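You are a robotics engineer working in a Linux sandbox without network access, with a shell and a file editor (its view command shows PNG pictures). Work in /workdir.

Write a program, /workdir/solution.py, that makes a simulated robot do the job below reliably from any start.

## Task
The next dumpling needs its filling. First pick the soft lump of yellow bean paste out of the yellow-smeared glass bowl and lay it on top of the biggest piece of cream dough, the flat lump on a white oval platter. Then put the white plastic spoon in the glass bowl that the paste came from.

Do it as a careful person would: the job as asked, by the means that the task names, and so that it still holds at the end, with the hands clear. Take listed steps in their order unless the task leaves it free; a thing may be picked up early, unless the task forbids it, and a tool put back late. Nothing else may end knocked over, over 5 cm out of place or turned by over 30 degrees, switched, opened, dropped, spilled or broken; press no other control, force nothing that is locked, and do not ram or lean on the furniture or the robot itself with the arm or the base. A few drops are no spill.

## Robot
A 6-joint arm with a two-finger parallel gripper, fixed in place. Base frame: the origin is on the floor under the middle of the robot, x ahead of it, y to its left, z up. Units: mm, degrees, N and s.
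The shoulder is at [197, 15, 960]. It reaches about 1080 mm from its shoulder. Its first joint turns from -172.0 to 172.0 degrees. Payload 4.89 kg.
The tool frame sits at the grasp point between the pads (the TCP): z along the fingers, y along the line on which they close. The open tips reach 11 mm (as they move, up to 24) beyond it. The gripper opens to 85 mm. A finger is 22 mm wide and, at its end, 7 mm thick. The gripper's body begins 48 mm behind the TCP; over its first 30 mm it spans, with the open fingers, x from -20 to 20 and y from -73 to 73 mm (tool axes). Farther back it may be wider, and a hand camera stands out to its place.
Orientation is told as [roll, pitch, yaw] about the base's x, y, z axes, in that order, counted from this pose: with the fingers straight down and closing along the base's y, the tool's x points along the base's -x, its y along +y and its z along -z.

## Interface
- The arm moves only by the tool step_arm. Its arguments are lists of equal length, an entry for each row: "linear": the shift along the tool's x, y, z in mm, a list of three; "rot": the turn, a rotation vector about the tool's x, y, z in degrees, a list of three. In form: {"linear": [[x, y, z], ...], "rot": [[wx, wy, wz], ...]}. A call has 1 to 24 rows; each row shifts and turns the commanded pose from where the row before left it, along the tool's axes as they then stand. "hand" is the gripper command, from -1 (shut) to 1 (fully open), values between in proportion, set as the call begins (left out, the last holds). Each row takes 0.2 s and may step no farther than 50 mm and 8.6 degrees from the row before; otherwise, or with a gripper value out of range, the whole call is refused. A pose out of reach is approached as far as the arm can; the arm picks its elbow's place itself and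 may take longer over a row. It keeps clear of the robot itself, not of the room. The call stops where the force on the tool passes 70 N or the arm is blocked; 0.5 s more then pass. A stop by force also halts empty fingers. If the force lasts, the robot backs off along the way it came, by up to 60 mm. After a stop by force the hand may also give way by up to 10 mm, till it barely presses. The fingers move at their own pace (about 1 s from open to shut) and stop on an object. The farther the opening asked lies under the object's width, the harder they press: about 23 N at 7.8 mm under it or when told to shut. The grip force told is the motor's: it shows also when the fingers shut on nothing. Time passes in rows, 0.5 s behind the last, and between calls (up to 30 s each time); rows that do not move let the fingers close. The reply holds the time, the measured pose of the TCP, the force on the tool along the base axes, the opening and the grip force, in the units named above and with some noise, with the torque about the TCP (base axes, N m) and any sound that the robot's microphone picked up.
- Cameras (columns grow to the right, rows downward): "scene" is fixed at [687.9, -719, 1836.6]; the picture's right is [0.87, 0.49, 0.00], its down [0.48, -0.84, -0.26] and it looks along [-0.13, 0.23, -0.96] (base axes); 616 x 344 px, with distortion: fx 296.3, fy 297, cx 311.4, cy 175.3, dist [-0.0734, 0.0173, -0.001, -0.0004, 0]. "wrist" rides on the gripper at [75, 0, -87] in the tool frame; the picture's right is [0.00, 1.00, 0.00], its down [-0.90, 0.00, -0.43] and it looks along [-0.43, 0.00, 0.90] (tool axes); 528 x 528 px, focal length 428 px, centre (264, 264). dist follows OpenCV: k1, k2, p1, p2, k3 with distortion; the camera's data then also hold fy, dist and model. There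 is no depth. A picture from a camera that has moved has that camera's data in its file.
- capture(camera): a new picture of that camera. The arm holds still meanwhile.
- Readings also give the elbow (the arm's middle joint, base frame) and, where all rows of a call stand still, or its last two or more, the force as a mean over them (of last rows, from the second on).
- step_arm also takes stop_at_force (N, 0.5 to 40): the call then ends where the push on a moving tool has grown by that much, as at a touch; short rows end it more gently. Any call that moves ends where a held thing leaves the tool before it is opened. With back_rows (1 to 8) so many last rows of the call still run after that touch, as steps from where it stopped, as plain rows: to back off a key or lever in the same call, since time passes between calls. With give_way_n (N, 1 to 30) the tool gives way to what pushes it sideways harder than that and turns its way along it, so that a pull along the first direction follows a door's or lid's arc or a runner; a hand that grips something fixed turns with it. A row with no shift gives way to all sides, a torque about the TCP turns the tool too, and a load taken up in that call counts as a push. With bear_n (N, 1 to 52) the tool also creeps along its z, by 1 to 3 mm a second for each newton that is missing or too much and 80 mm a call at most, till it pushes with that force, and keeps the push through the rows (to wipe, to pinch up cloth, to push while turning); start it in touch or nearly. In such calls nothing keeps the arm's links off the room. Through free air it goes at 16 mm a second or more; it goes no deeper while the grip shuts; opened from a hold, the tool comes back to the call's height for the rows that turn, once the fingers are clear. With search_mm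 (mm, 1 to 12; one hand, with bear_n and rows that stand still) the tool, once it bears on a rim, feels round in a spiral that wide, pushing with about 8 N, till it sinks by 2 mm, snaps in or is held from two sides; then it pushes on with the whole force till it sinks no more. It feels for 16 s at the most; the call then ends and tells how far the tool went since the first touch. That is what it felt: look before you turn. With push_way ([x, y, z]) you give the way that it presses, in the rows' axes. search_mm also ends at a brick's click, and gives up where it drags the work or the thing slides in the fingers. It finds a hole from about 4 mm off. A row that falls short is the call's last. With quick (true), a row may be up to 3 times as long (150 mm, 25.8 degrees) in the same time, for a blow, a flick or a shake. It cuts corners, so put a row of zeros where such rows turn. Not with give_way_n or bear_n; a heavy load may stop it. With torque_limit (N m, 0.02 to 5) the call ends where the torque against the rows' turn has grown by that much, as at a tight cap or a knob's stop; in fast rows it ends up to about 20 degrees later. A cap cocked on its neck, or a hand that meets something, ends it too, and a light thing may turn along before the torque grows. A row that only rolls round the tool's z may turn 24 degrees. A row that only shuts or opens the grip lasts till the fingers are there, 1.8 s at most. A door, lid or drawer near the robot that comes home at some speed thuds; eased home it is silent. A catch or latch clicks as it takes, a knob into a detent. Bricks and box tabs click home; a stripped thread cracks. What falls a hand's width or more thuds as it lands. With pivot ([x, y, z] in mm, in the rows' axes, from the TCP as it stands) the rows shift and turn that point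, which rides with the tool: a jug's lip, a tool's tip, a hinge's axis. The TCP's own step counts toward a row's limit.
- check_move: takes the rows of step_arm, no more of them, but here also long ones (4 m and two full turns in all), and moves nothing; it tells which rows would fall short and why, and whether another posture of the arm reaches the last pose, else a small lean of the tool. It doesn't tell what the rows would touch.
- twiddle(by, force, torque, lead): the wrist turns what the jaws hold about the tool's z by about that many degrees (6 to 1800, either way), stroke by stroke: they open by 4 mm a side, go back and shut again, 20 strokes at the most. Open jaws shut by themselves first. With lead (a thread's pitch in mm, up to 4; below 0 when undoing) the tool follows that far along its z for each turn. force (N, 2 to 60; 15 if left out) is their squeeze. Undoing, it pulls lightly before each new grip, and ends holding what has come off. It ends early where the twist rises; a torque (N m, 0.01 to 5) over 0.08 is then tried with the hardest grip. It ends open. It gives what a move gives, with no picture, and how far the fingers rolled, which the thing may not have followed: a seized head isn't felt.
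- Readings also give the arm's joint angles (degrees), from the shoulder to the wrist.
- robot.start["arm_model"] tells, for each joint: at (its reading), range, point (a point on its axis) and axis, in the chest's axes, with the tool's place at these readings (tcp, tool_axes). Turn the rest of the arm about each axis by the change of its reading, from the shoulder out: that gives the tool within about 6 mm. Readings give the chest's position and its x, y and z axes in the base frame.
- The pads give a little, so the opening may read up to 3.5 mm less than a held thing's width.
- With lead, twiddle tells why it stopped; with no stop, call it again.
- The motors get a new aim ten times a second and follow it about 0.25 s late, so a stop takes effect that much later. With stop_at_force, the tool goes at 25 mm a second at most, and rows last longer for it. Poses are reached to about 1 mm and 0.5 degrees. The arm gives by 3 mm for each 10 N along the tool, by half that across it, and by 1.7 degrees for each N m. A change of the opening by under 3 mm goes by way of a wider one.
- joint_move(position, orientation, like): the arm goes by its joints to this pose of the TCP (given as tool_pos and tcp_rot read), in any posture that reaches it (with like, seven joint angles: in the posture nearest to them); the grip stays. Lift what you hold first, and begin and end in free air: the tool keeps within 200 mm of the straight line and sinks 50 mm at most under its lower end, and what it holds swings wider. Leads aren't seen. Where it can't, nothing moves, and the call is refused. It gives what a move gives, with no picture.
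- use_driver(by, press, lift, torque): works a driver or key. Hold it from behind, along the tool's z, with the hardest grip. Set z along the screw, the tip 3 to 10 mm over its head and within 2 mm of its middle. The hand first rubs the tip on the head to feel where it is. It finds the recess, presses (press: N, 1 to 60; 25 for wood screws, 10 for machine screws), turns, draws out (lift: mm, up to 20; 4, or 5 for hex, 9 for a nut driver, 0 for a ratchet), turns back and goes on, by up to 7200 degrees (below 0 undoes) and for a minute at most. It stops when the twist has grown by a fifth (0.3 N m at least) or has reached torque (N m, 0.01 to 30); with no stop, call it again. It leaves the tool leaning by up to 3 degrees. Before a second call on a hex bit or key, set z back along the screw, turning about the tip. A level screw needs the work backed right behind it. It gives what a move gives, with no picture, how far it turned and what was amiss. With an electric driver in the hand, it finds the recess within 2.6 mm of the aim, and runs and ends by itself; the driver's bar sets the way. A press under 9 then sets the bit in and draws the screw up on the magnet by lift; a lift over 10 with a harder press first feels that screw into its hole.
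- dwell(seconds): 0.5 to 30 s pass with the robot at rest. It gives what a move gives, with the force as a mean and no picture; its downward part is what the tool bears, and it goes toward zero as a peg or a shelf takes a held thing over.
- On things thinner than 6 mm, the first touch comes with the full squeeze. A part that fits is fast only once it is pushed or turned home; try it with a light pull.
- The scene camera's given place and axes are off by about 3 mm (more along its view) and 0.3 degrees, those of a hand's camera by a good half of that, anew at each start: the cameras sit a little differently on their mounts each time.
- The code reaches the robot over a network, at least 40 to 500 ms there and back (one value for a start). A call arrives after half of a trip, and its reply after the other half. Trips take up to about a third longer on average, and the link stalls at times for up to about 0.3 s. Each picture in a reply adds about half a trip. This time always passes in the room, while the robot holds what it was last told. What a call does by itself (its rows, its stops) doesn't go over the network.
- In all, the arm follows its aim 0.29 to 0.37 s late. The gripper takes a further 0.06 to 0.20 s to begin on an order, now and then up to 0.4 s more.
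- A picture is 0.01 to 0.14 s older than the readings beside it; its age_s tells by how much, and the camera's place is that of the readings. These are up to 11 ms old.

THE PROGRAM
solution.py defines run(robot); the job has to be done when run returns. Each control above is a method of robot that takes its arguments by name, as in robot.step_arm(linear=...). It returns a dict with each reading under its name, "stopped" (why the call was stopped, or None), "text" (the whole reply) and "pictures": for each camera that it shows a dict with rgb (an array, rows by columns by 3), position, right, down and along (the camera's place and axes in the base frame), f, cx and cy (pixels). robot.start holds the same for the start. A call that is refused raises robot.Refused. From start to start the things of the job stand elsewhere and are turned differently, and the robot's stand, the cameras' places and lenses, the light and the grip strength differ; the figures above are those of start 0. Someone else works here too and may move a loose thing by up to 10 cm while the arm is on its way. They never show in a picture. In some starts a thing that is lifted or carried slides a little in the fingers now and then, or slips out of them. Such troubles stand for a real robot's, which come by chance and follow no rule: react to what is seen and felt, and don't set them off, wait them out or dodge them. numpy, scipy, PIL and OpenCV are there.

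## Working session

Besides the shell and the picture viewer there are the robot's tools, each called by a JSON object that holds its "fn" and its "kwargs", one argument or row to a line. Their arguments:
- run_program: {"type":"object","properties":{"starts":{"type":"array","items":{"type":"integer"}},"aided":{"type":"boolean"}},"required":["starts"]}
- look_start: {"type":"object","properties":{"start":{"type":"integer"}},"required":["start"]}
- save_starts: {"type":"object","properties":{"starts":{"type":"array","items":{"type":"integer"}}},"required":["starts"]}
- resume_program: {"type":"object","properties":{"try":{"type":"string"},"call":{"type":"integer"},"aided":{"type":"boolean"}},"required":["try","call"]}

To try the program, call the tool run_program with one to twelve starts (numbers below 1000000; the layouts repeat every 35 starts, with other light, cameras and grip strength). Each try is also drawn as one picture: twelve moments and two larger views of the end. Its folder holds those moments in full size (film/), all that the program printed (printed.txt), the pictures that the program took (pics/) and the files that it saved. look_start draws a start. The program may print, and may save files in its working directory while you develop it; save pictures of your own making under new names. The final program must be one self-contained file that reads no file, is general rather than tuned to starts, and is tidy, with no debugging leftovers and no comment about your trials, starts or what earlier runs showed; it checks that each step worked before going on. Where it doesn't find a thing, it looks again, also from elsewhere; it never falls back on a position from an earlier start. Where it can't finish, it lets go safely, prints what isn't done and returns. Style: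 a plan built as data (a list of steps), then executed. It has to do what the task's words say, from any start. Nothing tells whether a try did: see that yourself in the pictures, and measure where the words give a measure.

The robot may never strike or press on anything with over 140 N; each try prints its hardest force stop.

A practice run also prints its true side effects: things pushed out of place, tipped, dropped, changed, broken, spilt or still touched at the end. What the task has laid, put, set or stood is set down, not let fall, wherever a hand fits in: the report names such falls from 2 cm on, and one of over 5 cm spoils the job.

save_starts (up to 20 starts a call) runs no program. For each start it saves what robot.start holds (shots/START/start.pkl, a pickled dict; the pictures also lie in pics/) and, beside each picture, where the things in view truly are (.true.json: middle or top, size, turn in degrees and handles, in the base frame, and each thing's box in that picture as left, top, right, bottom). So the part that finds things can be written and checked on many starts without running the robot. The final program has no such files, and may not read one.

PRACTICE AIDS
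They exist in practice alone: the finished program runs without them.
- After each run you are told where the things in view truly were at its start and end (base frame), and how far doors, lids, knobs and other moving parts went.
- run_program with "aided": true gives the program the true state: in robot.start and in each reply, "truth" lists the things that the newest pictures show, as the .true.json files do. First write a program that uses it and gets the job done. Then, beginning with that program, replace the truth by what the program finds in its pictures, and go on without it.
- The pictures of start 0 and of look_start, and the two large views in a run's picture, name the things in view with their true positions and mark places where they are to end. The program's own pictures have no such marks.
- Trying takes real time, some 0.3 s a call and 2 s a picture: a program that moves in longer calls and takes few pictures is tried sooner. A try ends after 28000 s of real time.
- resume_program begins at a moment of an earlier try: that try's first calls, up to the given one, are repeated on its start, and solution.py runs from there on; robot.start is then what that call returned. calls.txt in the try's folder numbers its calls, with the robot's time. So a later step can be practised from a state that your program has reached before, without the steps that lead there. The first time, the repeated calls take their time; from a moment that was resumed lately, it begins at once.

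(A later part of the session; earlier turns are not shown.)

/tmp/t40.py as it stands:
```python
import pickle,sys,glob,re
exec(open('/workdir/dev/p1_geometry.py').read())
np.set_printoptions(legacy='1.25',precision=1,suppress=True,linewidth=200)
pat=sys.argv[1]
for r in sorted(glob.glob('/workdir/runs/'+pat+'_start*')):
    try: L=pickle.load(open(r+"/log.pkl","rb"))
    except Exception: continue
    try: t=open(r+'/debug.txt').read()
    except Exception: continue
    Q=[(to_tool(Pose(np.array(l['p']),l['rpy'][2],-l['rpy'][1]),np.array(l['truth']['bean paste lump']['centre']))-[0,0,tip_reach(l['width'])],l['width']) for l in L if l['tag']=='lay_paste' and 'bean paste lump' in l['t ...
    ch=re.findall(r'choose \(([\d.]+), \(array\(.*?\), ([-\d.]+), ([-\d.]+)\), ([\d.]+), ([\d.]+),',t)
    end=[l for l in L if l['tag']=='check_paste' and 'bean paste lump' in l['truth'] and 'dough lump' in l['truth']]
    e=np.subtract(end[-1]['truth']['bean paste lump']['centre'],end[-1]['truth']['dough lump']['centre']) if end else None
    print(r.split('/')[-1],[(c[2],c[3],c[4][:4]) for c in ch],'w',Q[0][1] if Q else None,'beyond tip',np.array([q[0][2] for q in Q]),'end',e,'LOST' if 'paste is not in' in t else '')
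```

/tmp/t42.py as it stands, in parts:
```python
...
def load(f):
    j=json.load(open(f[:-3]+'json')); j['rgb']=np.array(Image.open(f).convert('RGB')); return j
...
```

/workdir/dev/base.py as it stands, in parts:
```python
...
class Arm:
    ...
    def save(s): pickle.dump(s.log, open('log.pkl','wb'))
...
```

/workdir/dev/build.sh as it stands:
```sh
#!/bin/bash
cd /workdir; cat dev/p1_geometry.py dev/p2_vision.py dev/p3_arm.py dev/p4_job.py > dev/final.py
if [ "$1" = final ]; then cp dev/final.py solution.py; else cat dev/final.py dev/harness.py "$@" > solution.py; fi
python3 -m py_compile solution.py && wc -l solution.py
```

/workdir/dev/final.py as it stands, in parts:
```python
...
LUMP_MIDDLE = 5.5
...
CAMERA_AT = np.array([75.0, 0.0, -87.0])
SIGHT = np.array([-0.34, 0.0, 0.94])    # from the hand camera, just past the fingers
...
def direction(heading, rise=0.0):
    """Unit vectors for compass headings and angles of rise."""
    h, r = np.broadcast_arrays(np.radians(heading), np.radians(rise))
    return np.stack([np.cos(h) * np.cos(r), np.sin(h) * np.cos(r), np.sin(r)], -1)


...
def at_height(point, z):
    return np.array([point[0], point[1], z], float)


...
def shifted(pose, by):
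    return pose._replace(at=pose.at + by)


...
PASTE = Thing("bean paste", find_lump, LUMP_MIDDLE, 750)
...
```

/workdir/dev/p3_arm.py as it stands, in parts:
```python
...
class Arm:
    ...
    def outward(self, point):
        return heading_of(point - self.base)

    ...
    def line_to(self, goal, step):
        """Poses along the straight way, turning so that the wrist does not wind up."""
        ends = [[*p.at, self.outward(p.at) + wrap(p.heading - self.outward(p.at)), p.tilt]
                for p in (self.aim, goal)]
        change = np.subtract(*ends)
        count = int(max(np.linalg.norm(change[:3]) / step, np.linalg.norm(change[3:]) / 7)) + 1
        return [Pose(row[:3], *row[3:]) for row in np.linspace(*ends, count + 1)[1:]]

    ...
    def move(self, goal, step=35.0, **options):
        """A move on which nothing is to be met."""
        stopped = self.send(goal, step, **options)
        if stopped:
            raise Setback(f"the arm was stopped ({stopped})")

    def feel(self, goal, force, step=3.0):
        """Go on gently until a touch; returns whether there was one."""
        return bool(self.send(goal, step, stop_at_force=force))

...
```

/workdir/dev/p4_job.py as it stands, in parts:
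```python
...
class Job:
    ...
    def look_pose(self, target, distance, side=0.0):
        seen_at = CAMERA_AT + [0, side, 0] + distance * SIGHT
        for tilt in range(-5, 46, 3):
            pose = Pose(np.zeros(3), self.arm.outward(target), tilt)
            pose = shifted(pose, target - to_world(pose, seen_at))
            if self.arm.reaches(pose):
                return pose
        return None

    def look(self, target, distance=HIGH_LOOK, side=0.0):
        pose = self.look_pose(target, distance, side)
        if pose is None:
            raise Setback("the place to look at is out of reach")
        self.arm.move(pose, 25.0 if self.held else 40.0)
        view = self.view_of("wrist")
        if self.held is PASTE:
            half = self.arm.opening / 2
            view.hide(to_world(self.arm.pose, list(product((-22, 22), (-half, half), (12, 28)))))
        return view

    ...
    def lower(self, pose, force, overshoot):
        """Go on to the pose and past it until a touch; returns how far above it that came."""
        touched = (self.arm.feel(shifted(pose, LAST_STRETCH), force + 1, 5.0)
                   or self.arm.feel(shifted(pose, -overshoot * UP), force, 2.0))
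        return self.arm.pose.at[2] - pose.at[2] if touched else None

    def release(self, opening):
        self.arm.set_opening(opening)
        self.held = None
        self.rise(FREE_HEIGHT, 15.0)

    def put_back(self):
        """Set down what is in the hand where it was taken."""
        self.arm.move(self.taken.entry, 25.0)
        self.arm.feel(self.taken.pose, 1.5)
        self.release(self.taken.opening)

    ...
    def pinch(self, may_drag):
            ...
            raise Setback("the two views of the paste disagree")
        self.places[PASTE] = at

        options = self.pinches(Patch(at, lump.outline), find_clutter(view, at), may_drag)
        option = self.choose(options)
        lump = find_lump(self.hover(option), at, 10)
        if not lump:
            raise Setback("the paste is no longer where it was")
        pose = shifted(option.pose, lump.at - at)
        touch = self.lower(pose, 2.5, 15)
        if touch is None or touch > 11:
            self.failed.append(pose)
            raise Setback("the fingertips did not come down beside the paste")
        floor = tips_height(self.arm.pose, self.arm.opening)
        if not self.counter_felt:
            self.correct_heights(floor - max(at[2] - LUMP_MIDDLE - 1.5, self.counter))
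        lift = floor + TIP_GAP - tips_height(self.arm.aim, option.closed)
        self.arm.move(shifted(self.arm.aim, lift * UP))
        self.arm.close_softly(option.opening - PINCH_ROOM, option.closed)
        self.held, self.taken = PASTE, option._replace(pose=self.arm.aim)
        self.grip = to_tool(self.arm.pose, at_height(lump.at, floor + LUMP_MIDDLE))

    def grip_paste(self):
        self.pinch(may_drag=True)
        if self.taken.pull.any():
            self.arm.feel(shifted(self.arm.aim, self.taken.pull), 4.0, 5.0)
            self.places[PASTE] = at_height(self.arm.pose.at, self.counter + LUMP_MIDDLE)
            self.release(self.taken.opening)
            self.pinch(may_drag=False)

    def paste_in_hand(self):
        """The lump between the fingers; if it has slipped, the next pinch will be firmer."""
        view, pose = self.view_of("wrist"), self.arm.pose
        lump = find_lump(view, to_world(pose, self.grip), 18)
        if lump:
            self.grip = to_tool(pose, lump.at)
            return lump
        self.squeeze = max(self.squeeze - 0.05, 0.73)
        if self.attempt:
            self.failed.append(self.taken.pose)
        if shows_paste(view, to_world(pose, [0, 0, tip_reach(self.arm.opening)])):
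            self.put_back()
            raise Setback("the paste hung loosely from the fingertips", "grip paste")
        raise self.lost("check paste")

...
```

```bash
cd /workdir; python3 /tmp/t40.py "064"; cut -c1-230 runs/064_start8/debug.txt | sed -n 14,75p; echo; cut -c1-200 runs/064_start47/debug.txt | tail -32
```

```text
064_start1 [('0.0', '32.2', '18.7')] w 18.8 beyond tip [-3.4 -4.4 -3.6] end [-3. -3. 11.] 
064_start14 [('0.0', '47.5', '30.8'), ('5.0', '32.2', '18.7')] w 18.5 beyond tip [-3.2 -3.7 -2.5] end [-3. -3. 11.] 
064_start20 [('25.0', '46.5', '30.3'), ('0.0', '33.1', '19.5')] w 19.5 beyond tip [-4.1 -3.5 -3.8] end [ 0. -2. 11.] 
064_start24 [('0.0', '47.3', '30.6'), ('0.0', '32.6', '19.0')] w 17.1 beyond tip [-3.9 -4.9 -3.8] end [ 1.  1. 11.] 
064_start25 [('10.0', '32.6', '19.0'), ('0.0', '31.7', '18.3')] w 18.4 beyond tip [-4.1 -4.  -3.5] end [-3.  1. 11.] 
064_start45 [('5.0', '47.2', '30.8'), ('0.0', '32.5', '19.0')] w 19.8 beyond tip [-3.4 -4.  -3.8] end [-2. -1. 11.] 
064_start47 [('30.0', '45.9', '30.4'), ('5.0', '35.2', '20.6')] w 20.6 beyond tip [-2.8 -3.5 -3.2] end [-8.  8. 11.] 
064_start55 [('25.0', '46.4', '30.3'), ('0.0', '32.8', '19.2')] w 19.3 beyond tip [-3.1 -3.6 -3.8] end [-3.  3. 11.] 
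064_start7 [('0.0', '47.5', '30.8'), ('0.0', '33.2', '19.6')] w 19.7 beyond tip [-3.4 -3.6 -4.2] end [-2.  0. 11.] 
064_start8 [('-5.0', '47.4', '30.4'), ('5.0', '32.5', '19.0')] w 19.7 beyond tip [-3.8 -3.5 -3.2] end [ 1.  3. 11.] 
       spot ('big piece of dough', array([ 536.9, -470. ,  810.5]), 750, '->', (array([ 713. , -315.7,  810.5]),))
       find_rims [(array([ 617. , -672.7]), 0.166)]
       spot ('paste bowl', array([ 713. , -315.7,  862.5]), 750, '->', (array([ 617. , -672.7,  862.5]),))
       fit_spoon (1, (array([ 828.3, -334. ,  813.6]), 7.0, 7.9), 0.91)
       spot ('spoon', array([ 713. , -315.7,  818.5]), 260, '->', (array([ 828.3, -334. ,  813.6]), 7.0, 7.9))
       find_rims [(array([ 617.4, -673.5]), 0.167)]
5 t=14.8 grip_paste/pinch/locate/look/move/send 4 {} [685.1, -576.4, 998.7] [0.0, -0.8, -42.4] w 85.2 0.1 F [-0.2, 0.0, 0.0]  
6 PIC 2 wrist grip_paste/pinch/locate/look/view_of
       spot ('bean paste', array([ 707.9, -596.1,  804. ]), 120, '->', (array([ 707.8, -596.3,  804. ]),))
       find_rims [(array([ 616.8, -673.8]), 0.183), (array([ 772.8, -435.3]), 0.0)]
       spot ('paste bowl', array([ 707.8, -596.3,  862.5]), 190, '->', (array([ 616.8, -673.8,  862.5]),))
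7 t=16.6 grip_paste/pinch/second_look/look_past_glass/look/move/send 4 {} [735.2, -523.9, 997.1] [-0.1, -0.8, -42.3] w 85.2 0.1 F [-0.2, 0.2, -0.1]  
8 PIC 3 wrist grip_paste/pinch/second_look/look_past_glass/look/view_of
       find_lump (array([ 707.8, -596.3,  804. ]), 25, '->', (array([ 708. , -595.8,  804. ]),), array([21.6, 36.3]))
       crossing (array([ 708.2, -596.7,  802.3]), 0.19623809848547433)
       choose (39.1, (array([ 707.8, -597. ,  821.1]), 215.0, -5.0), 47.4, 30.47276673523432, 'counter', 798.5)
9 t=18.9 grip_paste/pinch/hover/set_opening 1 {'hand': 0.11} [735.3, -523.9, 997.1] [0.0, -0.8, -42.4] w 47.3 0.1 F [0.8, 0.1, 0.1]  
10 t=22.9 grip_paste/pinch/hover/move/send 17 {} [700.3, -601.7, 930.4] [-0.1, 5.1, -144.8] w 47.3 0.0 F [0.4, 0.9, 0.0]  
11 t=26.0 grip_paste/pinch/hover/feel/send 12 {'stop_at_force': 4.0} [705.0, -600.2, 880.9] [-0.1, 5.1, -144.8] w 47.3 0.1 F [1.3, -0.1, -0.4]  
12 PIC 4 wrist grip_paste/pinch/hover/view_of
       find_lump (array([ 708.2, -596.7,  802.3]), 10, '->', (array([ 704.1, -597.5,  802.3]),), array([23.4, 35.8]))
13 t=29.2 grip_paste/pinch/lower/feel/send 12 {'stop_at_force': 3.5} [702.4, -597.3, 833.2] [-0.1, 5.1, -144.8] w 47.3 0.0 F [0.1, -0.2, 0.5]  
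14 t=31.3 grip_paste/pinch/lower/feel/send 16 {'stop_at_force': 2.5} [704.1, -597.5, 822.3] [-0.1, 5.0, -144.8] w 47.3 0.0 F [-0.3, 0.3, 0.6] stopped in row 8: the force on the tool changed by as much as was asked; the commanded p
       lower 1.1635367072207146
15 t=32.6 grip_paste/pinch/move/send 3 {} [704.1, -597.5, 825.3] [-0.1, 5.1, -144.8] w 47.3 0.0 F [0.1, -0.5, -0.7]  
16 t=33.9 grip_paste/pinch/close_softly/set_opening 1 {'hand': -0.2} [704.1, -597.5, 825.2] [-0.1, 5.1, -144.8] w 34.3 0.0 F [0.0, 0.2, -0.5]  
17 t=35.1 grip_paste/pinch/close_softly/set_opening 1 {'hand': 0.02} [704.1, -597.5, 825.3] [-0.1, 5.1, -144.8] w 43.1 0.0 F [1.3, -0.2, 0.1]  
18 t=40.8 grip_paste/pinch/close_softly/set_opening 1 {'hand': -0.24} [704.1, -597.5, 825.3] [-0.1, 5.1, -144.8] w 32.3 0.3 F [0.6, 0.9, -0.5]  
19 t=42.1 grip_paste/pinch/close_softly/set_opening 1 {'hand': -0.02} [704.1, -597.5, 825.3] [-0.1, 5.1, -144.8] w 41.1 0.0 F [0.0, -0.5, 1.0]  
20 t=47.8 grip_paste/pinch/close_softly/set_opening 1 {'hand': -0.28} [704.1, -597.5, 825.3] [-0.1, 5.1, -144.8] w 30.3 0.0 F [-0.3, 0.4, -0.5]  
21 t=51.0 grip_paste/feel/send 13 {'stop_at_force': 4.0} [753.1, -588.5, 828.0] [-0.1, 5.1, -144.8] w 30.3 1.1 F [-0.2, -1.2, 0.0]  
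22 t=52.3 grip_paste/release/set_opening 1 {'hand': 0.11} [753.1, -588.5, 828.0] [-0.1, 5.1, -144.8] w 47.4 0.2 F [-0.1, 0.8, -0.6]  
23 t=55.1 grip_paste/release/rise/move/send 10 {} [740.7, -593.4, 941.4] [0.4, 5.1, -144.8] w 47.4 0.2 F [0.5, 1.0, -0.6]  
24 t=56.0 grip_paste/pinch/locate/look/move/send 17 {} [740.8, -593.4, 941.5] [0.4, 5.1, -144.8] w 47.4 0.0 F [0.0, 0.1, 1.0]  
PRINT grip paste: the arm fell short of its aim
25 t=57.1 grip_paste/pinch/locate/look/move/send 17 {} [738.7, -589.3, 946.5] [0.5, 4.4, -137.9] w 47.4 0.1 F [-0.3, -0.6, -0.1]  
PRINT grip paste: the arm fell short of its aim
26 t=58.1 grip_paste/pinch/locate/look/move/send 16 {} [735.7, -584.5, 950.5] [0.4, 3.5, -127.4] w 47.4 0.0 F [-0.3, -0.4, -0.2]  
PRINT grip paste: the arm fell short of its aim
27 t=61.8 grip_paste/pinch/locate/look/move/send 15 {} [722.4, -563.9, 998.9] [0.2, -4.0, -40.7] w 47.4 0.0 F [-1.1, -0.4, 0.5]  
28 PIC 5 wrist grip_paste/pinch/locate/look/view_of
      TRUE bean paste lump [755.0, -587.0, 805.0] None None
       spot ('bean paste', array([ 753.1, -588.5,  805.5]), 120, '->', (array([ 756.6, -587.4,  805.5]),))
       find_rims [(array([ 616.1, -672.4]), 0.114), (array([ 776.6, -433.9]), -0.0)]
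       spot ('paste bowl', array([ 756.6, -587.4,  864. ]), 190, '->', (array([ 616.1, -672.4,  864. ]),))
29 t=63.7 grip_paste/pinch/second_look/look_past_glass/look/move/send 4 {} [769.5, -507.9, 999.0] [0.2, -4.0, -40.2] w 47.4 0.1 F [0.4, 0.1, 0.4]  
30 PIC 6 wrist grip_paste/pinch/second_look/look_past_glass/look/view_of
       find_lump (array([ 756.6, -587.4,  805.5]), 25, '->', (array([ 756.9, -586.3,  805.5]),), array([21.6, 35.3]))
       crossing (array([ 757.8, -588.3,  801.6]), 0.39936252019870044)
       choose (5.3, (array([ 757.4, -587.9,  821.2]), 309.0, 5.0), 32.5, 19.029671692121003, 'counter', 800.0)
31 t=65.7 grip_paste/pinch/hover/set_opening 1 {'hand': -0.24} [769.6, -507.8, 999.0] [0.2, -4.0, -40.2] w 32.3 0.1 F [0.2, -0.8, 0.4]  
32 t=67.4 grip_paste/pinch/hover/move/send 5 {} [748.6, -580.7, 941.4] [0.2, -4.9, -51.1] w 32.3 0.0 F [0.6, -0.3, -0.1]  
33 t=70.9 grip_paste/pinch/hover/feel/send 14 {'stop_at_force': 4.0} [755.3, -584.6, 883.7] [0.2, -4.9, -51.1] w 32.3 0.1 F [0.2, 0.1, 0.1]  
34 PIC 7 wrist grip_paste/pinch/hover/view_of
       find_lump (array([ 757.8, -588.3,  801.6]), 10, '->', (array([ 757.5, -589.4,  801.6]),), array([21.4, 36.2]))
35 t=74.3 grip_paste/pinch/lower/feel/send 13 {'stop_at_force': 3.5} [757.1, -590.5, 832.8] [0.2, -4.9, -51.1] w 32.3 0.1 F [-0.4, 0.2, 0.1]  
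36 t=76.3 grip_paste/pinch/lower/feel/send 16 {'stop_at_force': 2.5} [757.0, -589.5, 824.1] [0.1, -4.9, -51.1] w 32.3 0.4 F [-0.3, 0.0, 0.1] stopped in row 7: the force on the tool changed by as much as was asked; the commanded po
       lower 2.8674861049217952
37 t=77.6 grip_paste/pinch/move/send 3 {} [757.2, -589.6, 825.9] [0.2, -4.9, -51.1] w 32.3 0.1 F [0.2, 0.8, 0.0]  
38 t=83.3 grip_paste/pinch/close_softly/set_opening 1 {'hand': -0.55} [757.2, -589.6, 825.9] [0.2, -4.9, -51.1] w 19.7 0.5 F [-0.1, 0.1, 0.1]  
39 t=86.0 lay_paste/rise/move/send 10 {} [751.7, -583.8, 901.8] [0.2, -4.9, -51.1] w 19.7 0.4 F [0.1, -0.3, -1.0]  
40 PIC 8 wrist lay_paste/paste_in_hand/view_of

32 t=81.7 grip_paste/pinch/lower/feel/send 13 {'stop_at_force': 3.5} [729.4, -600.1, 834.9] [0.2, -5.1, 22.0] w 35.3 0.0 F [0.2, 0.1, -0.1]  
33 t=83.9 grip_paste/pinch/lower/feel/send 16 {'stop_at_force': 2.5} [730.2, -601.0, 824.0] [0.2, -5.1, 22.0] w 35.3 0.1 F [0.0, -0.1, 0.2] stopped in row 8: the force on the tool changed by as much a
       lower 1.6577824772899703
34 t=85.3 grip_paste/pinch/move/send 3 {} [730.0, -600.9, 826.0] [0.2, -5.1, 22.0] w 35.3 0.1 F [0.2, 0.4, -0.8]  
35 t=86.7 grip_paste/pinch/close_softly/set_opening 1 {'hand': -0.47} [729.9, -600.8, 826.0] [-0.3, -5.3, 22.0] w 22.3 0.1 F [0.0, 0.2, -0.2]  
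36 t=87.9 grip_paste/pinch/close_softly/set_opening 1 {'hand': -0.26} [729.9, -600.8, 826.0] [-0.3, -5.3, 22.0] w 31.4 0.1 F [0.1, -0.5, 0.8]  
37 t=89.3 grip_paste/pinch/close_softly/set_opening 1 {'hand': -0.51} [729.9, -600.8, 826.0] [-0.3, -5.3, 22.0] w 20.6 0.1 F [0.2, 0.2, -0.2]  
38 t=92.1 lay_paste/rise/move/send 10 {} [722.6, -603.8, 903.9] [-0.3, -5.3, 22.0] w 20.6 0.0 F [0.5, 0.0, 0.3]  
39 PIC 9 wrist lay_paste/paste_in_hand/view_of
      TRUE bean paste lump [718.0, -606.0, 882.0] None None
       find_lump (array([ 722.8, -602.7,  883.5]), 18, '->', (array([ 715.9, -607.2,  883.5]),), array([39.1, 19. ]))
40 t=95.8 lay_paste/locate/look/move/send 14 {} [730.5, -320.4, 887.9] [0.0, 5.1, -25.4] w 20.6 0.0 F [0.6, 0.3, 0.0]  
41 PIC 10 wrist lay_paste/locate/look/view_of
      TRUE bean paste lump [722.0, -316.0, 868.0] None None
       spot ('big piece of dough', array([ 713.2, -312.5,  812. ]), 120, '->', (array([ 706.7, -310.8,  812. ]),))
       choose (26.3, (array([ 709.6, -303.9,  842.7]), 62.0, 5.1), 29.6, None, 'counter', 800.0)
42 t=99.9 lay_paste/move/send 15 {} [708.0, -303.4, 882.5] [-0.2, -5.0, 62.1] w 20.6 0.0 F [-0.1, 0.1, 0.2]  
43 PIC 11 wrist lay_paste/paste_in_hand/view_of
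      TRUE bean paste lump [705.0, -308.0, 861.0] None None
       find_lump (array([ 705. , -310.4,  862.1]), 18, '->', (array([ 705.3, -311.5,  862.1]),), array([37.7, 17.8]))
44 t=102.5 lay_paste/lower/feel/send 8 {'stop_at_force': 2.5} [708.4, -302.1, 853.3] [-0.2, -5.0, 62.1] w 20.6 0.2 F [0.5, 0.2, -0.7]  
45 t=105.1 lay_paste/lower/feel/send 9 {'stop_at_force': 1.5} [708.1, -301.5, 842.4] [-0.2, -5.0, 62.1] w 20.6 0.1 F [-0.1, -0.6, -0.3]  
       lower None
46 t=106.5 lay_paste/release/set_opening 1 {'hand': -0.3} [708.1, -301.5, 842.5] [-0.2, -5.0, 62.1] w 29.1 0.1 F [-0.4, -0.4, 1.7]  
47 t=109.1 lay_paste/release/rise/move/send 9 {} [702.6, -311.0, 944.1] [-0.2, -5.0, 62.1] w 29.1 0.1 F [-0.5, -0.4, 0.0]  
48 t=112.9 check_paste/lies_at/locate/look/move/send 15 {} [697.2, -307.3, 1018.2] [-0.1, 4.9, -25.6] w 29.1 0.0 F [-0.6, -0.3, -0.4]  
49 PIC 12 wrist check_paste/lies_at/locate/look/view_of
      TRUE bean paste lump [704.0, -305.0, 821.0] None None
       spot ('bean paste', array([ 706.7, -310.8,  822.5]), 120, '->', (array([ 701.6, -306.3,  822.5]),))
       spot ('big piece of dough', array([ 706.7, -310.8,  812. ]), 120, '->', (array([ 707.9, -313. ,  812. ]),))
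       resting [ 701.6 -306.3  822.5]
PRINT Done: the paste lies on the dough and the spoon in the paste bowl.
```

```bash
cd /workdir; cut -c1-220 runs/064_start47/debug.txt | sed -n 20,66p; python3 - <<'E'
import pickle,numpy as np
from PIL import Image
L=pickle.load(open('runs/064_start47/log.pkl','rb'))
ims=[L[i]['pic']['rgb'] for i in (2,5,8,9,10,12)]
Image.fromarray(np.vstack([np.hstack(ims[:3]),np.hstack(ims[3:])]).astype('uint8')).save('/tmp/a.png')
E
```

```text
5 t=20.9 grip_paste/pinch/locate/look/move/send 4 {} [679.4, -574.7, 1001.5] [-0.1, -1.1, -42.7] w 85.0 0.0 F [0.3, 0.4, 0.1]  
6 PIC 2 wrist grip_paste/pinch/locate/look/view_of
       spot ('bean paste', array([ 703.6, -594. ,  805.5]), 120, '->', (array([ 704. , -594.5,  805.5]),))
       find_rims [(array([ 617.5, -658.5]), 0.092), (array([ 769. , -433.5]), -0.0)]
       spot ('paste bowl', array([ 704. , -594.5,  864. ]), 190, '->', (array([ 617.5, -658.5,  864. ]),))
7 t=23.0 grip_paste/pinch/second_look/look_past_glass/look/move/send 4 {} [729.5, -525.3, 1003.2] [-0.1, -1.1, -42.7] w 85.0 0.0 F [0.1, -0.1, 0.1]  
8 PIC 3 wrist grip_paste/pinch/second_look/look_past_glass/look/view_of
       find_lump (array([ 704. , -594.5,  805.5]), 25, '->', (array([ 703.9, -594.3,  805.5]),), array([21.6, 36.3]))
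       crossing (array([ 704. , -594.4,  805.3]), 0.20523553890754892)
       choose (69.2, (array([ 706.4, -589.2,  825.7]), 245.0, 30.0), 45.9, 30.47276673523432, 'counter', 800.0)
9 t=25.4 grip_paste/pinch/hover/set_opening 1 {'hand': 0.08} [729.5, -525.3, 1003.2] [-0.1, -1.1, -42.7] w 46.6 0.0 F [-0.1, 0.3, 0.4]  
10 t=29.0 grip_paste/pinch/hover/move/send 14 {} [729.4, -534.2, 931.5] [0.1, -30.1, -115.1] w 46.6 0.0 F [-0.4, -0.4, 1.0]  
11 t=32.8 grip_paste/pinch/hover/feel/send 15 {'stop_at_force': 4.0} [718.0, -568.6, 881.0] [-0.4, -29.9, -114.8] w 46.6 0.0 F [-0.4, -0.4, 0.0]  
12 PIC 4 wrist grip_paste/pinch/hover/view_of
       find_lump (array([ 704. , -594.4,  805.3]), 10, '->', (array([ 706.1, -591.3,  805.3]),), array([29. , 36.1]))
13 t=36.2 grip_paste/pinch/lower/feel/send 12 {'stop_at_force': 3.5} [708.9, -587.3, 837.8] [-0.4, -29.9, -114.8] w 46.6 0.1 F [-0.2, 0.5, -0.6]  
14 t=38.8 grip_paste/pinch/lower/feel/send 16 {'stop_at_force': 2.5} [708.9, -587.4, 824.1] [-0.3, -29.9, -114.9] w 46.6 0.0 F [0.4, 0.1, 0.5] stopped in row 10: the force on the tool changed by as much as was asked; the
       lower -1.5624560886002428
15 t=40.2 grip_paste/pinch/move/send 3 {} [708.3, -586.8, 827.1] [-0.4, -29.9, -114.8] w 46.6 0.1 F [-0.1, -0.3, 0.0]  
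16 t=46.0 grip_paste/pinch/close_softly/set_opening 1 {'hand': -0.24} [708.9, -587.4, 827.3] [0.1, -29.8, -115.1] w 32.5 0.2 F [0.2, 0.4, 0.1]  
17 t=47.2 grip_paste/pinch/close_softly/set_opening 1 {'hand': -0.02} [708.9, -587.5, 827.3] [0.1, -29.8, -115.1] w 41.2 0.1 F [0.6, -0.4, 0.0]  
18 t=53.0 grip_paste/pinch/close_softly/set_opening 1 {'hand': -0.28} [708.9, -587.4, 827.4] [0.1, -29.8, -115.1] w 30.4 0.0 F [-0.4, 0.9, -0.4]  
19 t=57.0 grip_paste/feel/send 16 {'stop_at_force': 4.0} [774.5, -579.8, 829.2] [0.1, -29.8, -115.1] w 30.4 0.0 F [-0.6, 0.0, -0.8]  
20 t=58.4 grip_paste/release/set_opening 1 {'hand': 0.08} [774.5, -579.8, 829.2] [0.1, -29.8, -115.1] w 46.6 0.1 F [0.1, 0.0, 0.3]  
21 t=61.4 grip_paste/release/rise/move/send 11 {} [802.2, -519.6, 945.3] [0.1, -29.8, -115.1] w 46.6 0.1 F [-0.1, 0.0, -0.5]  
22 t=65.0 grip_paste/pinch/locate/look/move/send 14 {} [743.7, -554.6, 998.3] [0.2, -4.1, -39.1] w 46.6 0.1 F [0.2, -0.1, -0.1]  
23 PIC 5 wrist grip_paste/pinch/locate/look/view_of
      TRUE bean paste lump [723.0, -600.0, 805.0] None None
       spot ('bean paste', array([ 774.5, -579.8,  805.5]), 120, '->', (array([ 721.1, -599.7,  805.5]),))
24 t=66.9 grip_paste/pinch/locate/look/move/send 4 {} [698.8, -582.2, 1000.1] [0.1, -0.9, -42.1] w 46.6 0.1 F [0.0, -0.1, -0.1]  
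25 PIC 6 wrist grip_paste/pinch/locate/look/view_of
       spot ('bean paste', array([ 721.1, -599.7,  805.5]), 120, '->', (array([ 721. , -600.1,  805.5]),))
       find_rims [(array([ 616.5, -658.1]), 0.081), (array([ 771. , -434.6]), -0.0)]
       spot ('paste bowl', array([ 721. , -600.1,  864. ]), 190, '->', (array([ 616.5, -658.1,  864. ]),))
26 t=68.9 grip_paste/pinch/second_look/look_past_glass/look/move/send 4 {} [745.7, -529.7, 1000.3] [0.1, -0.9, -42.0] w 46.6 0.1 F [0.4, -0.1, -0.3]  
27 PIC 7 wrist grip_paste/pinch/second_look/look_past_glass/look/view_of
       find_lump (array([ 721. , -600.1,  805.5]), 25, '->', (array([ 721.3, -599.5,  805.5]),), array([35.3, 24.5]))
       crossing (array([ 721.7, -600.7,  802.8]), 0.1461713071374508)
       choose (42.9, (array([ 721.1, -600.9,  822.3]), 22.0, 5.0), 35.2, 20.629505511179953, 'counter', 800.0)
28 t=71.3 grip_paste/pinch/hover/set_opening 1 {'hand': -0.17} [745.6, -529.9, 1000.3] [0.1, -0.9, -42.1] w 35.3 0.0 F [0.0, 0.3, -0.7]  
29 t=74.5 grip_paste/pinch/hover/move/send 12 {} [712.8, -605.7, 943.7] [0.2, -5.1, 22.0] w 35.3 0.1 F [-1.1, 0.1, 0.0]  
30 t=78.1 grip_paste/pinch/hover/feel/send 14 {'stop_at_force': 4.0} [717.3, -604.9, 883.6] [0.2, -5.1, 22.0] w 35.3 0.2 F [-0.2, -0.5, -1.2]  
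31 PIC 8 wrist grip_paste/pinch/hover/view_of
       find_lump (array([ 721.7, -600.7,  802.8]), 10, '->', (array([ 730.1, -599.7,  802.8]),), array([23.8, 23.9]))
32 t=81.7 grip_paste/pinch/lower/feel/send 13 {'stop_at_force': 3.5} [729.4, -600.1, 834.9] [0.2, -5.1, 22.0] w 35.3 0.0 F [0.2, 0.1, -0.1]  
33 t=83.9 grip_paste/pinch/lower/feel/send 16 {'stop_at_force': 2.5} [730.2, -601.0, 824.0] [0.2, -5.1, 22.0] w 35.3 0.1 F [0.0, -0.1, 0.2] stopped in row 8: the force on the tool changed by as much as was asked; the com
       lower 1.6577824772899703
```

View /tmp/a.png

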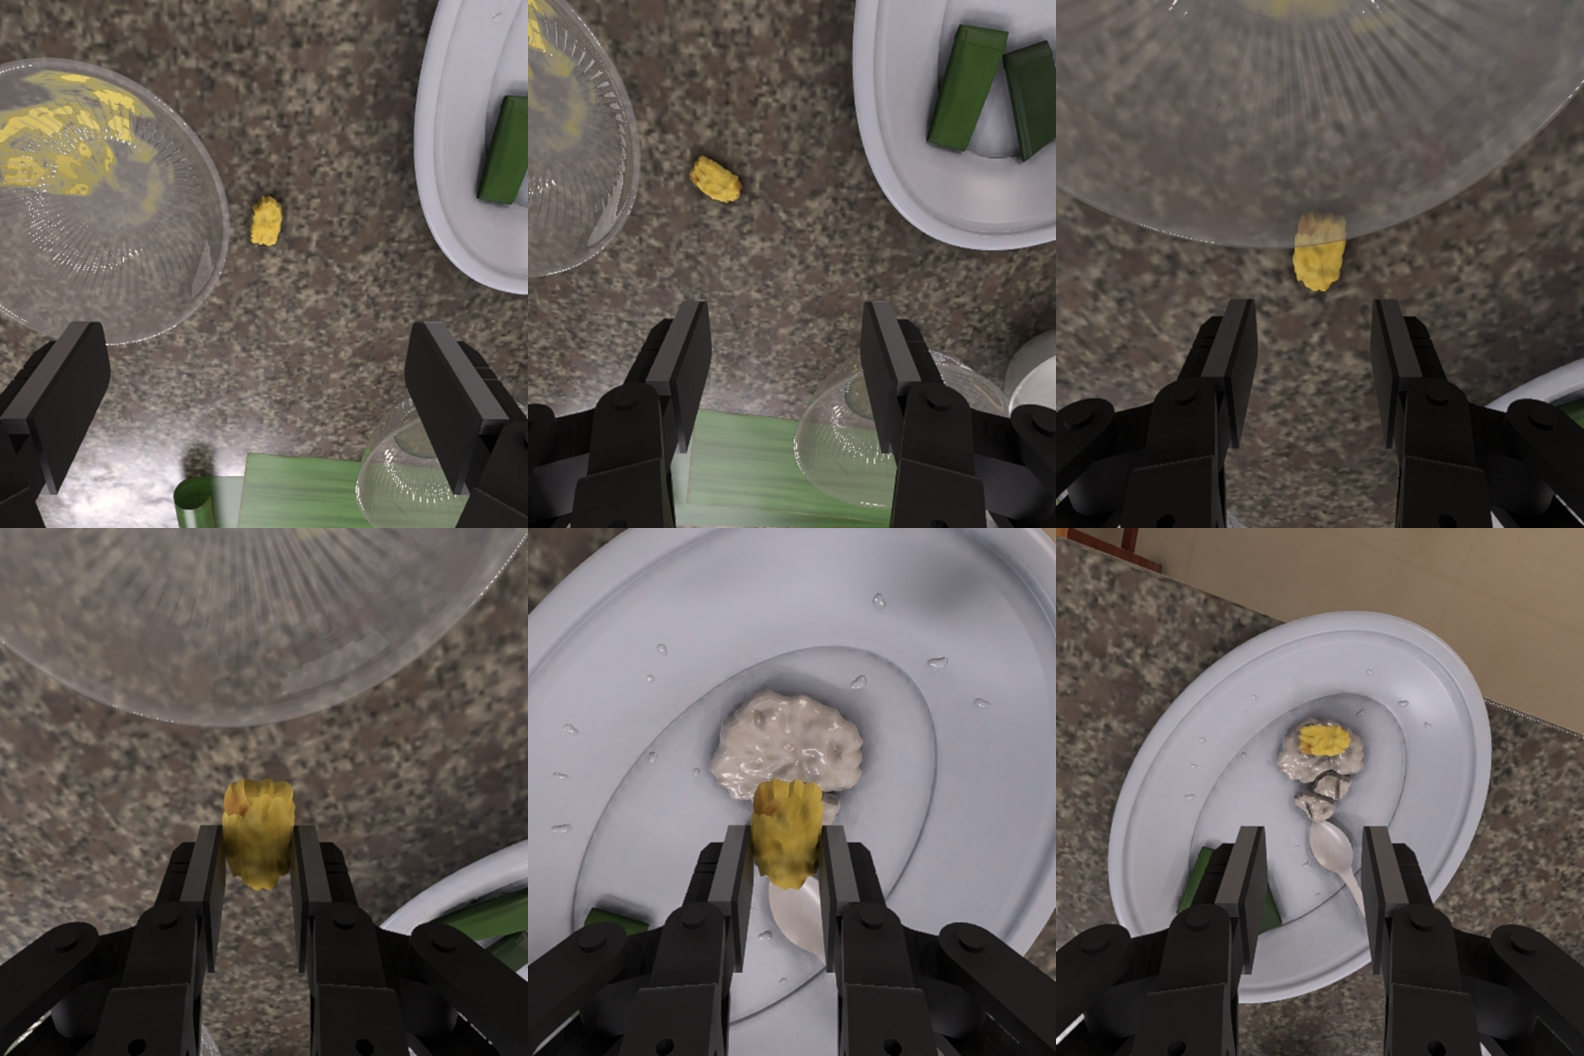

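```bash
cd /workdir; python3 - <<'E'
p='dev/p4_job.py'; s=open(p).read()
def rep(a,b):
    global s
    assert s.count(a)==1,a
    s=s.replace(a,b)
rep("""        seen_at = CAMERA_AT + [0, side, 0] + distance * SIGHT
""","""        past_lump = 22 if self.held is PASTE else 0
        seen_at = CAMERA_AT + [past_lump, side, 0] + distance * SIGHT
""")
rep("""        self.arm.move(pose, 25.0 if self.held else 40.0)
""","""        self.arm.travel(pose, 25.0 if self.held else 40.0)
""")
rep("""        pose = shifted(option.pose, lump.at - at)
        touch = self.lower(pose, 2.5, 15)
""","""        correction = np.clip(lump.at - at, -4, 4)       # the bowl's rim may cut off part of it
        pose = shifted(option.pose, correction)
        touch = self.lower(pose, 2.5, 15)
""")
rep("""at_height(lump.at, floor + LUMP_MIDDLE))""","""at_height(at + correction, floor + LUMP_MIDDLE))""")
old=s[s.index("    def grip_paste(self):"):s.index("    def paste_in_hand(self):")]
rep(old,'''    def grip_paste(self):
        for may_drag in (True, True, False):
            self.pinch(may_drag)
            if not self.taken.pull.any():
                return
            self.arm.feel(shifted(self.arm.aim, self.taken.pull), 4.0, 5.0)
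            self.places[PASTE] = at_height(self.arm.pose.at, self.counter + LUMP_MIDDLE)
            self.release(self.taken.opening)

''')
rep("""        self.arm.move(self.taken.entry, 25.0)
""","""        self.arm.travel(self.taken.entry, 25.0)
""")
open(p,'w').write(s)
p='dev/p3_arm.py'; s=open(p).read()
rep('''    def feel(self''','''    def travel(self, goal, step):
        """A move through free air, which starts toward the base if its way is out of reach."""
        if not all(map(self.reaches, self.line_to(goal, step))):
            self.move(shifted(self.aim, -50 * direction(self.outward(self.aim.at))), step)
        self.move(goal, step)

    def feel(self''')
open(p,'w').write(s)
E
dev/build.sh; ls runs | grep 116; cat runs/055_start116/printed.txt; cat runs/055_start116/calls.txt | tail -40 | cut -c1-250
```

```text
1224 solution.py
055_start116
put spoon: the spoon did not come to rest in the bowl
put spoon: the spoon did not come to rest in the bowl
Done: the paste lies on the dough and the spoon in the paste bowl.
26 65.3 s step_arm
27 69.3 s step_arm
28 69.7 s capture
29 72.1 s step_arm
30 72.5 s capture
31 75.4 s step_arm
32 75.8 s capture
33 76.7 s capture
34 80.7 s step_arm
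35 83.6 s step_arm
36 87.4 s step_arm
37 87.8 s capture
38 91.8 s step_arm
39 94.5 s step_arm
40 96.0 s step_arm
41 97.8 s step_arm
42 99.8 s step_arm
43 102.0 s step_arm
44 107.2 s step_arm
45 107.6 s capture
46 110.4 s step_arm
47 113.2 s step_arm
48 115.2 s step_arm
49 117.0 s step_arm
50 118.6 s step_arm
51 119.0 s capture
52 122.1 s step_arm
53 124.9 s step_arm
54 126.8 s step_arm
55 128.6 s step_arm
56 131.0 s step_arm
57 131.4 s capture
58 135.0 s step_arm
59 137.7 s step_arm
60 139.3 s step_arm
61 142.1 s step_arm
62 144.5 s step_arm
63 144.8 s capture
64 149.3 s step_arm
65 149.7 s capture
```

{"fn": "run_program", "kwargs": {
  "starts": [116,8,47,121,124,125],
  "aided": true
}}

```text
start 116: the program ran to its end; ended at 143 s after 65 calls; force stops 0; side effects: none; picture: runs/065_start116/film.png
truly, at the start (base frame, mm): bean paste lump middle [741.0, -560.0, 805.0]; dough lump middle [748.0, -277.0, 810.0]; plastic spoon middle [859.0, -298.0, 823.0], turned -174.0 degrees; glass paste bowl middle [727.0, -759.0, 832.0], turned -174.0 degrees; leaf shred middle [583.0, -459.0, 801.0]; leaf shred middle [588.0, -468.0, 801.0]; dough piece middle [776.0, -280.0, 811.0]; dough piece middle [784.0, -298.0, 811.0]; oval platter middle [793.0, -323.0, 818.0], turned -150.0 degrees
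truly, at the end (base frame, mm): bean paste lump middle [745.0, -279.0, 821.0]; dough lump middle [748.0, -277.0, 810.0]; plastic spoon middle [724.0, -765.0, 831.0], turned 101.0 degrees; glass paste bowl middle [723.0, -756.0, 832.0], turned -174.0 degrees; dough piece middle [776.0, -280.0, 811.0]; dough piece middle [784.0, -298.0, 811.0]; oval platter middle [793.0, -323.0, 818.0], turned -150.0 degrees; untied leaf parcel middle [842.0, -380.0, 810.0]; untied leaf parcel middle [810.0, -410.0, 811.0]; tie offcut middle [1065.0, -179.0, 814.0]; rice bowl middle [1049.0, -452.0, 826.0], turned -135.0 degrees; tied leaf parcel middle [1089.0, -185.0, 810.0]; tied leaf parcel middle [1099.0, -218.0, 813.0]; leaf tie middle [1119.0, -260.0, 817.0]; glass oil bowl middle [992.0, -579.0, 832.0], turned -135.0 degrees
truly, parts that move: top island drawer unit drawer slides from 0 (shut) to 475 (open) mm: 0 at the start, 0 to 0 on the way, 0 at the end
put spoon: the spoon did not come to rest in the bowl
put spoon: the spoon did not come to rest in the bowl
Done: the paste lies on the dough and the spoon in the paste bowl.

start 8: the program ran to its end; ended at 143 s after 75 calls; force stops 0; side effects: none; picture: runs/065_start8/film.png
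truly, at the start (base frame, mm): bean paste lump middle [706.0, -595.0, 805.0]; dough lump middle [712.0, -313.0, 810.0]; plastic spoon middle [824.0, -334.0, 823.0], turned -174.0 degrees; glass paste bowl middle [615.0, -672.0, 832.0], turned 162.0 degrees; leaf shred middle [547.0, -494.0, 801.0]; leaf shred middle [553.0, -503.0, 801.0]
truly, at the end (base frame, mm): bean paste lump middle [712.0, -313.0, 821.0]; dough lump middle [712.0, -313.0, 810.0]; plastic spoon middle [625.0, -683.0, 832.0], turned 130.0 degrees; glass paste bowl middle [615.0, -672.0, 832.0], turned 162.0 degrees; dough piece middle [741.0, -315.0, 811.0]; dough piece middle [749.0, -334.0, 811.0]; oval platter middle [758.0, -358.0, 818.0], turned -150.0 degrees; untied leaf parcel middle [806.0, -416.0, 810.0]; untied leaf parcel middle [775.0, -445.0, 811.0]; leaf shred middle [553.0, -503.0, 801.0]; glass oil bowl middle [956.0, -614.0, 832.0], turned -135.0 degrees
truly, parts that move: top island drawer unit drawer slides from 0 (shut) to 475 (open) mm: 0 at the start, 0 to 0 on the way, 0 at the end
Done: the paste lies on the dough and the spoon in the paste bowl.

start 47: the program ran to its end; ended at 179 s after 92 calls; force stops 0; side effects: none; picture: runs/065_start47/film.png
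truly, at the start (base frame, mm): bean paste lump middle [706.0, -595.0, 805.0]; dough lump middle [712.0, -313.0, 810.0]; plastic spoon middle [824.0, -334.0, 823.0], turned -174.0 degrees; glass paste bowl middle [620.0, -657.0, 832.0], turned -3.0 degrees; dough piece middle [741.0, -315.0, 811.0]; dough piece middle [749.0, -334.0, 811.0]; oval platter middle [758.0, -358.0, 818.0], turned -150.0 degrees; untied leaf parcel middle [806.0, -416.0, 810.0]; untied leaf parcel middle [775.0, -445.0, 811.0]
truly, at the end (base frame, mm): bean paste lump middle [709.0, -317.0, 821.0]; dough lump middle [712.0, -313.0, 810.0]; plastic spoon middle [624.0, -666.0, 831.0], turned 130.0 degrees; glass paste bowl middle [620.0, -657.0, 832.0], turned -3.0 degrees; dough piece middle [741.0, -315.0, 811.0]; dough piece middle [749.0, -334.0, 811.0]; oval platter middle [758.0, -358.0, 818.0], turned -150.0 degrees; untied leaf parcel middle [806.0, -416.0, 810.0]; untied leaf parcel middle [775.0, -445.0, 811.0]; rice bowl middle [1013.0, -487.0, 826.0], turned -135.0 degrees; tied leaf parcel middle [1054.0, -221.0, 810.0]; tied leaf parcel middle [1064.0, -253.0, 813.0]; leaf tie middle [1083.0, -296.0, 817.0]; glass oil bowl middle [956.0, -614.0, 832.0], turned -135.0 degrees
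truly, parts that move: top island drawer unit drawer slides from 0 (shut) to 475 (open) mm: 0 at the start, 0 to 0 on the way, 0 at the end
lay paste: the bean paste is not in the hand
check paste: the paste does not lie on the dough
Done: the paste lies on the dough and the spoon in the paste bowl.

start 121: the program ran to its end; ended at 110 s after 54 calls; force stops 0; side effects: none; picture: runs/065_start121/film.png
truly, at the start (base frame, mm): bean paste lump middle [741.0, -560.0, 805.0]; dough lump middle [748.0, -277.0, 810.0]; plastic spoon middle [859.0, -298.0, 823.0], turned -174.0 degrees; glass paste bowl middle [704.0, -759.0, 832.0], turned -56.0 degrees; dinner plate middle [368.0, -820.0, 812.0], turned -135.0 degrees
truly, at the end (base frame, mm): bean paste lump middle [744.0, -280.0, 821.0]; dough lump middle [748.0, -277.0, 810.0]; plastic spoon middle [710.0, -766.0, 831.0], turned 131.0 degrees; glass paste bowl middle [704.0, -759.0, 832.0], turned -56.0 degrees; dough piece middle [776.0, -280.0, 811.0]; dough piece middle [784.0, -298.0, 811.0]; oval platter middle [793.0, -323.0, 818.0], turned -151.0 degrees; untied leaf parcel middle [842.0, -380.0, 810.0]; untied leaf parcel middle [810.0, -410.0, 811.0]; rice bowl middle [1049.0, -452.0, 826.0], turned -135.0 degrees; tied leaf parcel middle [1089.0, -186.0, 810.0]; tied leaf parcel middle [1099.0, -218.0, 813.0]; leaf tie middle [1119.0, -260.0, 817.0]; glass oil bowl middle [992.0, -579.0, 832.0], turned -135.0 degrees
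truly, parts that move: top island drawer unit drawer slides from 0 (shut) to 475 (open) mm: 0 at the start, 0 to 0 on the way, 0 at the end
Done: the paste lies on the dough and the spoon in the paste bowl.

start 124: the program ran to its end; ended at 144 s after 71 calls; force stops 0; side effects: none; picture: runs/065_start124/film.png
truly, at the start (base frame, mm): bean paste lump middle [741.0, -560.0, 805.0]; dough lump middle [748.0, -277.0, 810.0]; plastic spoon middle [859.0, -298.0, 823.0], turned -174.0 degrees; glass paste bowl middle [721.0, -680.0, 832.0], turned -168.0 degrees; dough piece middle [776.0, -280.0, 811.0]; dough piece middle [784.0, -298.0, 811.0]; oval platter middle [793.0, -323.0, 818.0], turned -150.0 degrees; untied leaf parcel middle [810.0, -410.0, 811.0]; untied leaf parcel middle [842.0, -380.0, 810.0]
truly, at the end (base frame, mm): bean paste lump middle [745.0, -278.0, 821.0]; dough lump middle [748.0, -277.0, 810.0]; plastic spoon middle [735.0, -693.0, 832.0], turned 135.0 degrees; glass paste bowl middle [722.0, -681.0, 832.0], turned -168.0 degrees; dough piece middle [776.0, -280.0, 811.0]; dough piece middle [784.0, -298.0, 811.0]; oval platter middle [793.0, -323.0, 818.0], turned -150.0 degrees; untied leaf parcel middle [842.0, -380.0, 810.0]; untied leaf parcel middle [810.0, -410.0, 811.0]; rice bowl middle [1049.0, -452.0, 826.0], turned -135.0 degrees; tied leaf parcel middle [1089.0, -185.0, 810.0]; tied leaf parcel middle [1099.0, -218.0, 813.0]; leaf tie middle [1119.0, -260.0, 817.0]; glass oil bowl middle [992.0, -579.0, 832.0], turned -135.0 degrees
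truly, parts that move: top island drawer unit drawer slides from 0 (shut) to 475 (open) mm: 0 at the start, 0 to 0 on the way, 0 at the end
Done: the paste lies on the dough and the spoon in the paste bowl.

start 125: the program ran to its end; ended at 138 s after 73 calls; force stops 0; side effects: none; picture: runs/065_start125/film.png
truly, at the start (base frame, mm): bean paste lump middle [706.0, -524.0, 805.0]; dough lump middle [712.0, -242.0, 810.0]; plastic spoon middle [824.0, -263.0, 823.0], turned -174.0 degrees; glass paste bowl middle [670.0, -621.0, 832.0], turned -136.0 degrees; dinner plate middle [332.0, -785.0, 812.0], turned -135.0 degrees; tongs middle [170.0, -927.0, 815.0], turned -43.0 degrees
truly, at the end (base frame, mm): bean paste lump middle [708.0, -243.0, 821.0]; dough lump middle [712.0, -242.0, 810.0]; plastic spoon middle [679.0, -628.0, 831.0], turned 134.0 degrees; glass paste bowl middle [671.0, -621.0, 832.0], turned -136.0 degrees; dough piece middle [741.0, -245.0, 811.0]; dough piece middle [749.0, -263.0, 811.0]; oval platter middle [758.0, -288.0, 818.0], turned -150.0 degrees; untied leaf parcel middle [806.0, -345.0, 810.0]; untied leaf parcel middle [775.0, -374.0, 811.0]; rice bowl middle [1013.0, -417.0, 826.0], turned -135.0 degrees; tied leaf parcel middle [1054.0, -150.0, 810.0]; tied leaf parcel middle [1064.0, -182.0, 813.0]; leaf tie middle [1083.0, -225.0, 817.0]; glass oil bowl middle [956.0, -544.0, 832.0], turned -135.0 degrees
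Done: the paste lies on the dough and the spoon in the paste bowl.
```

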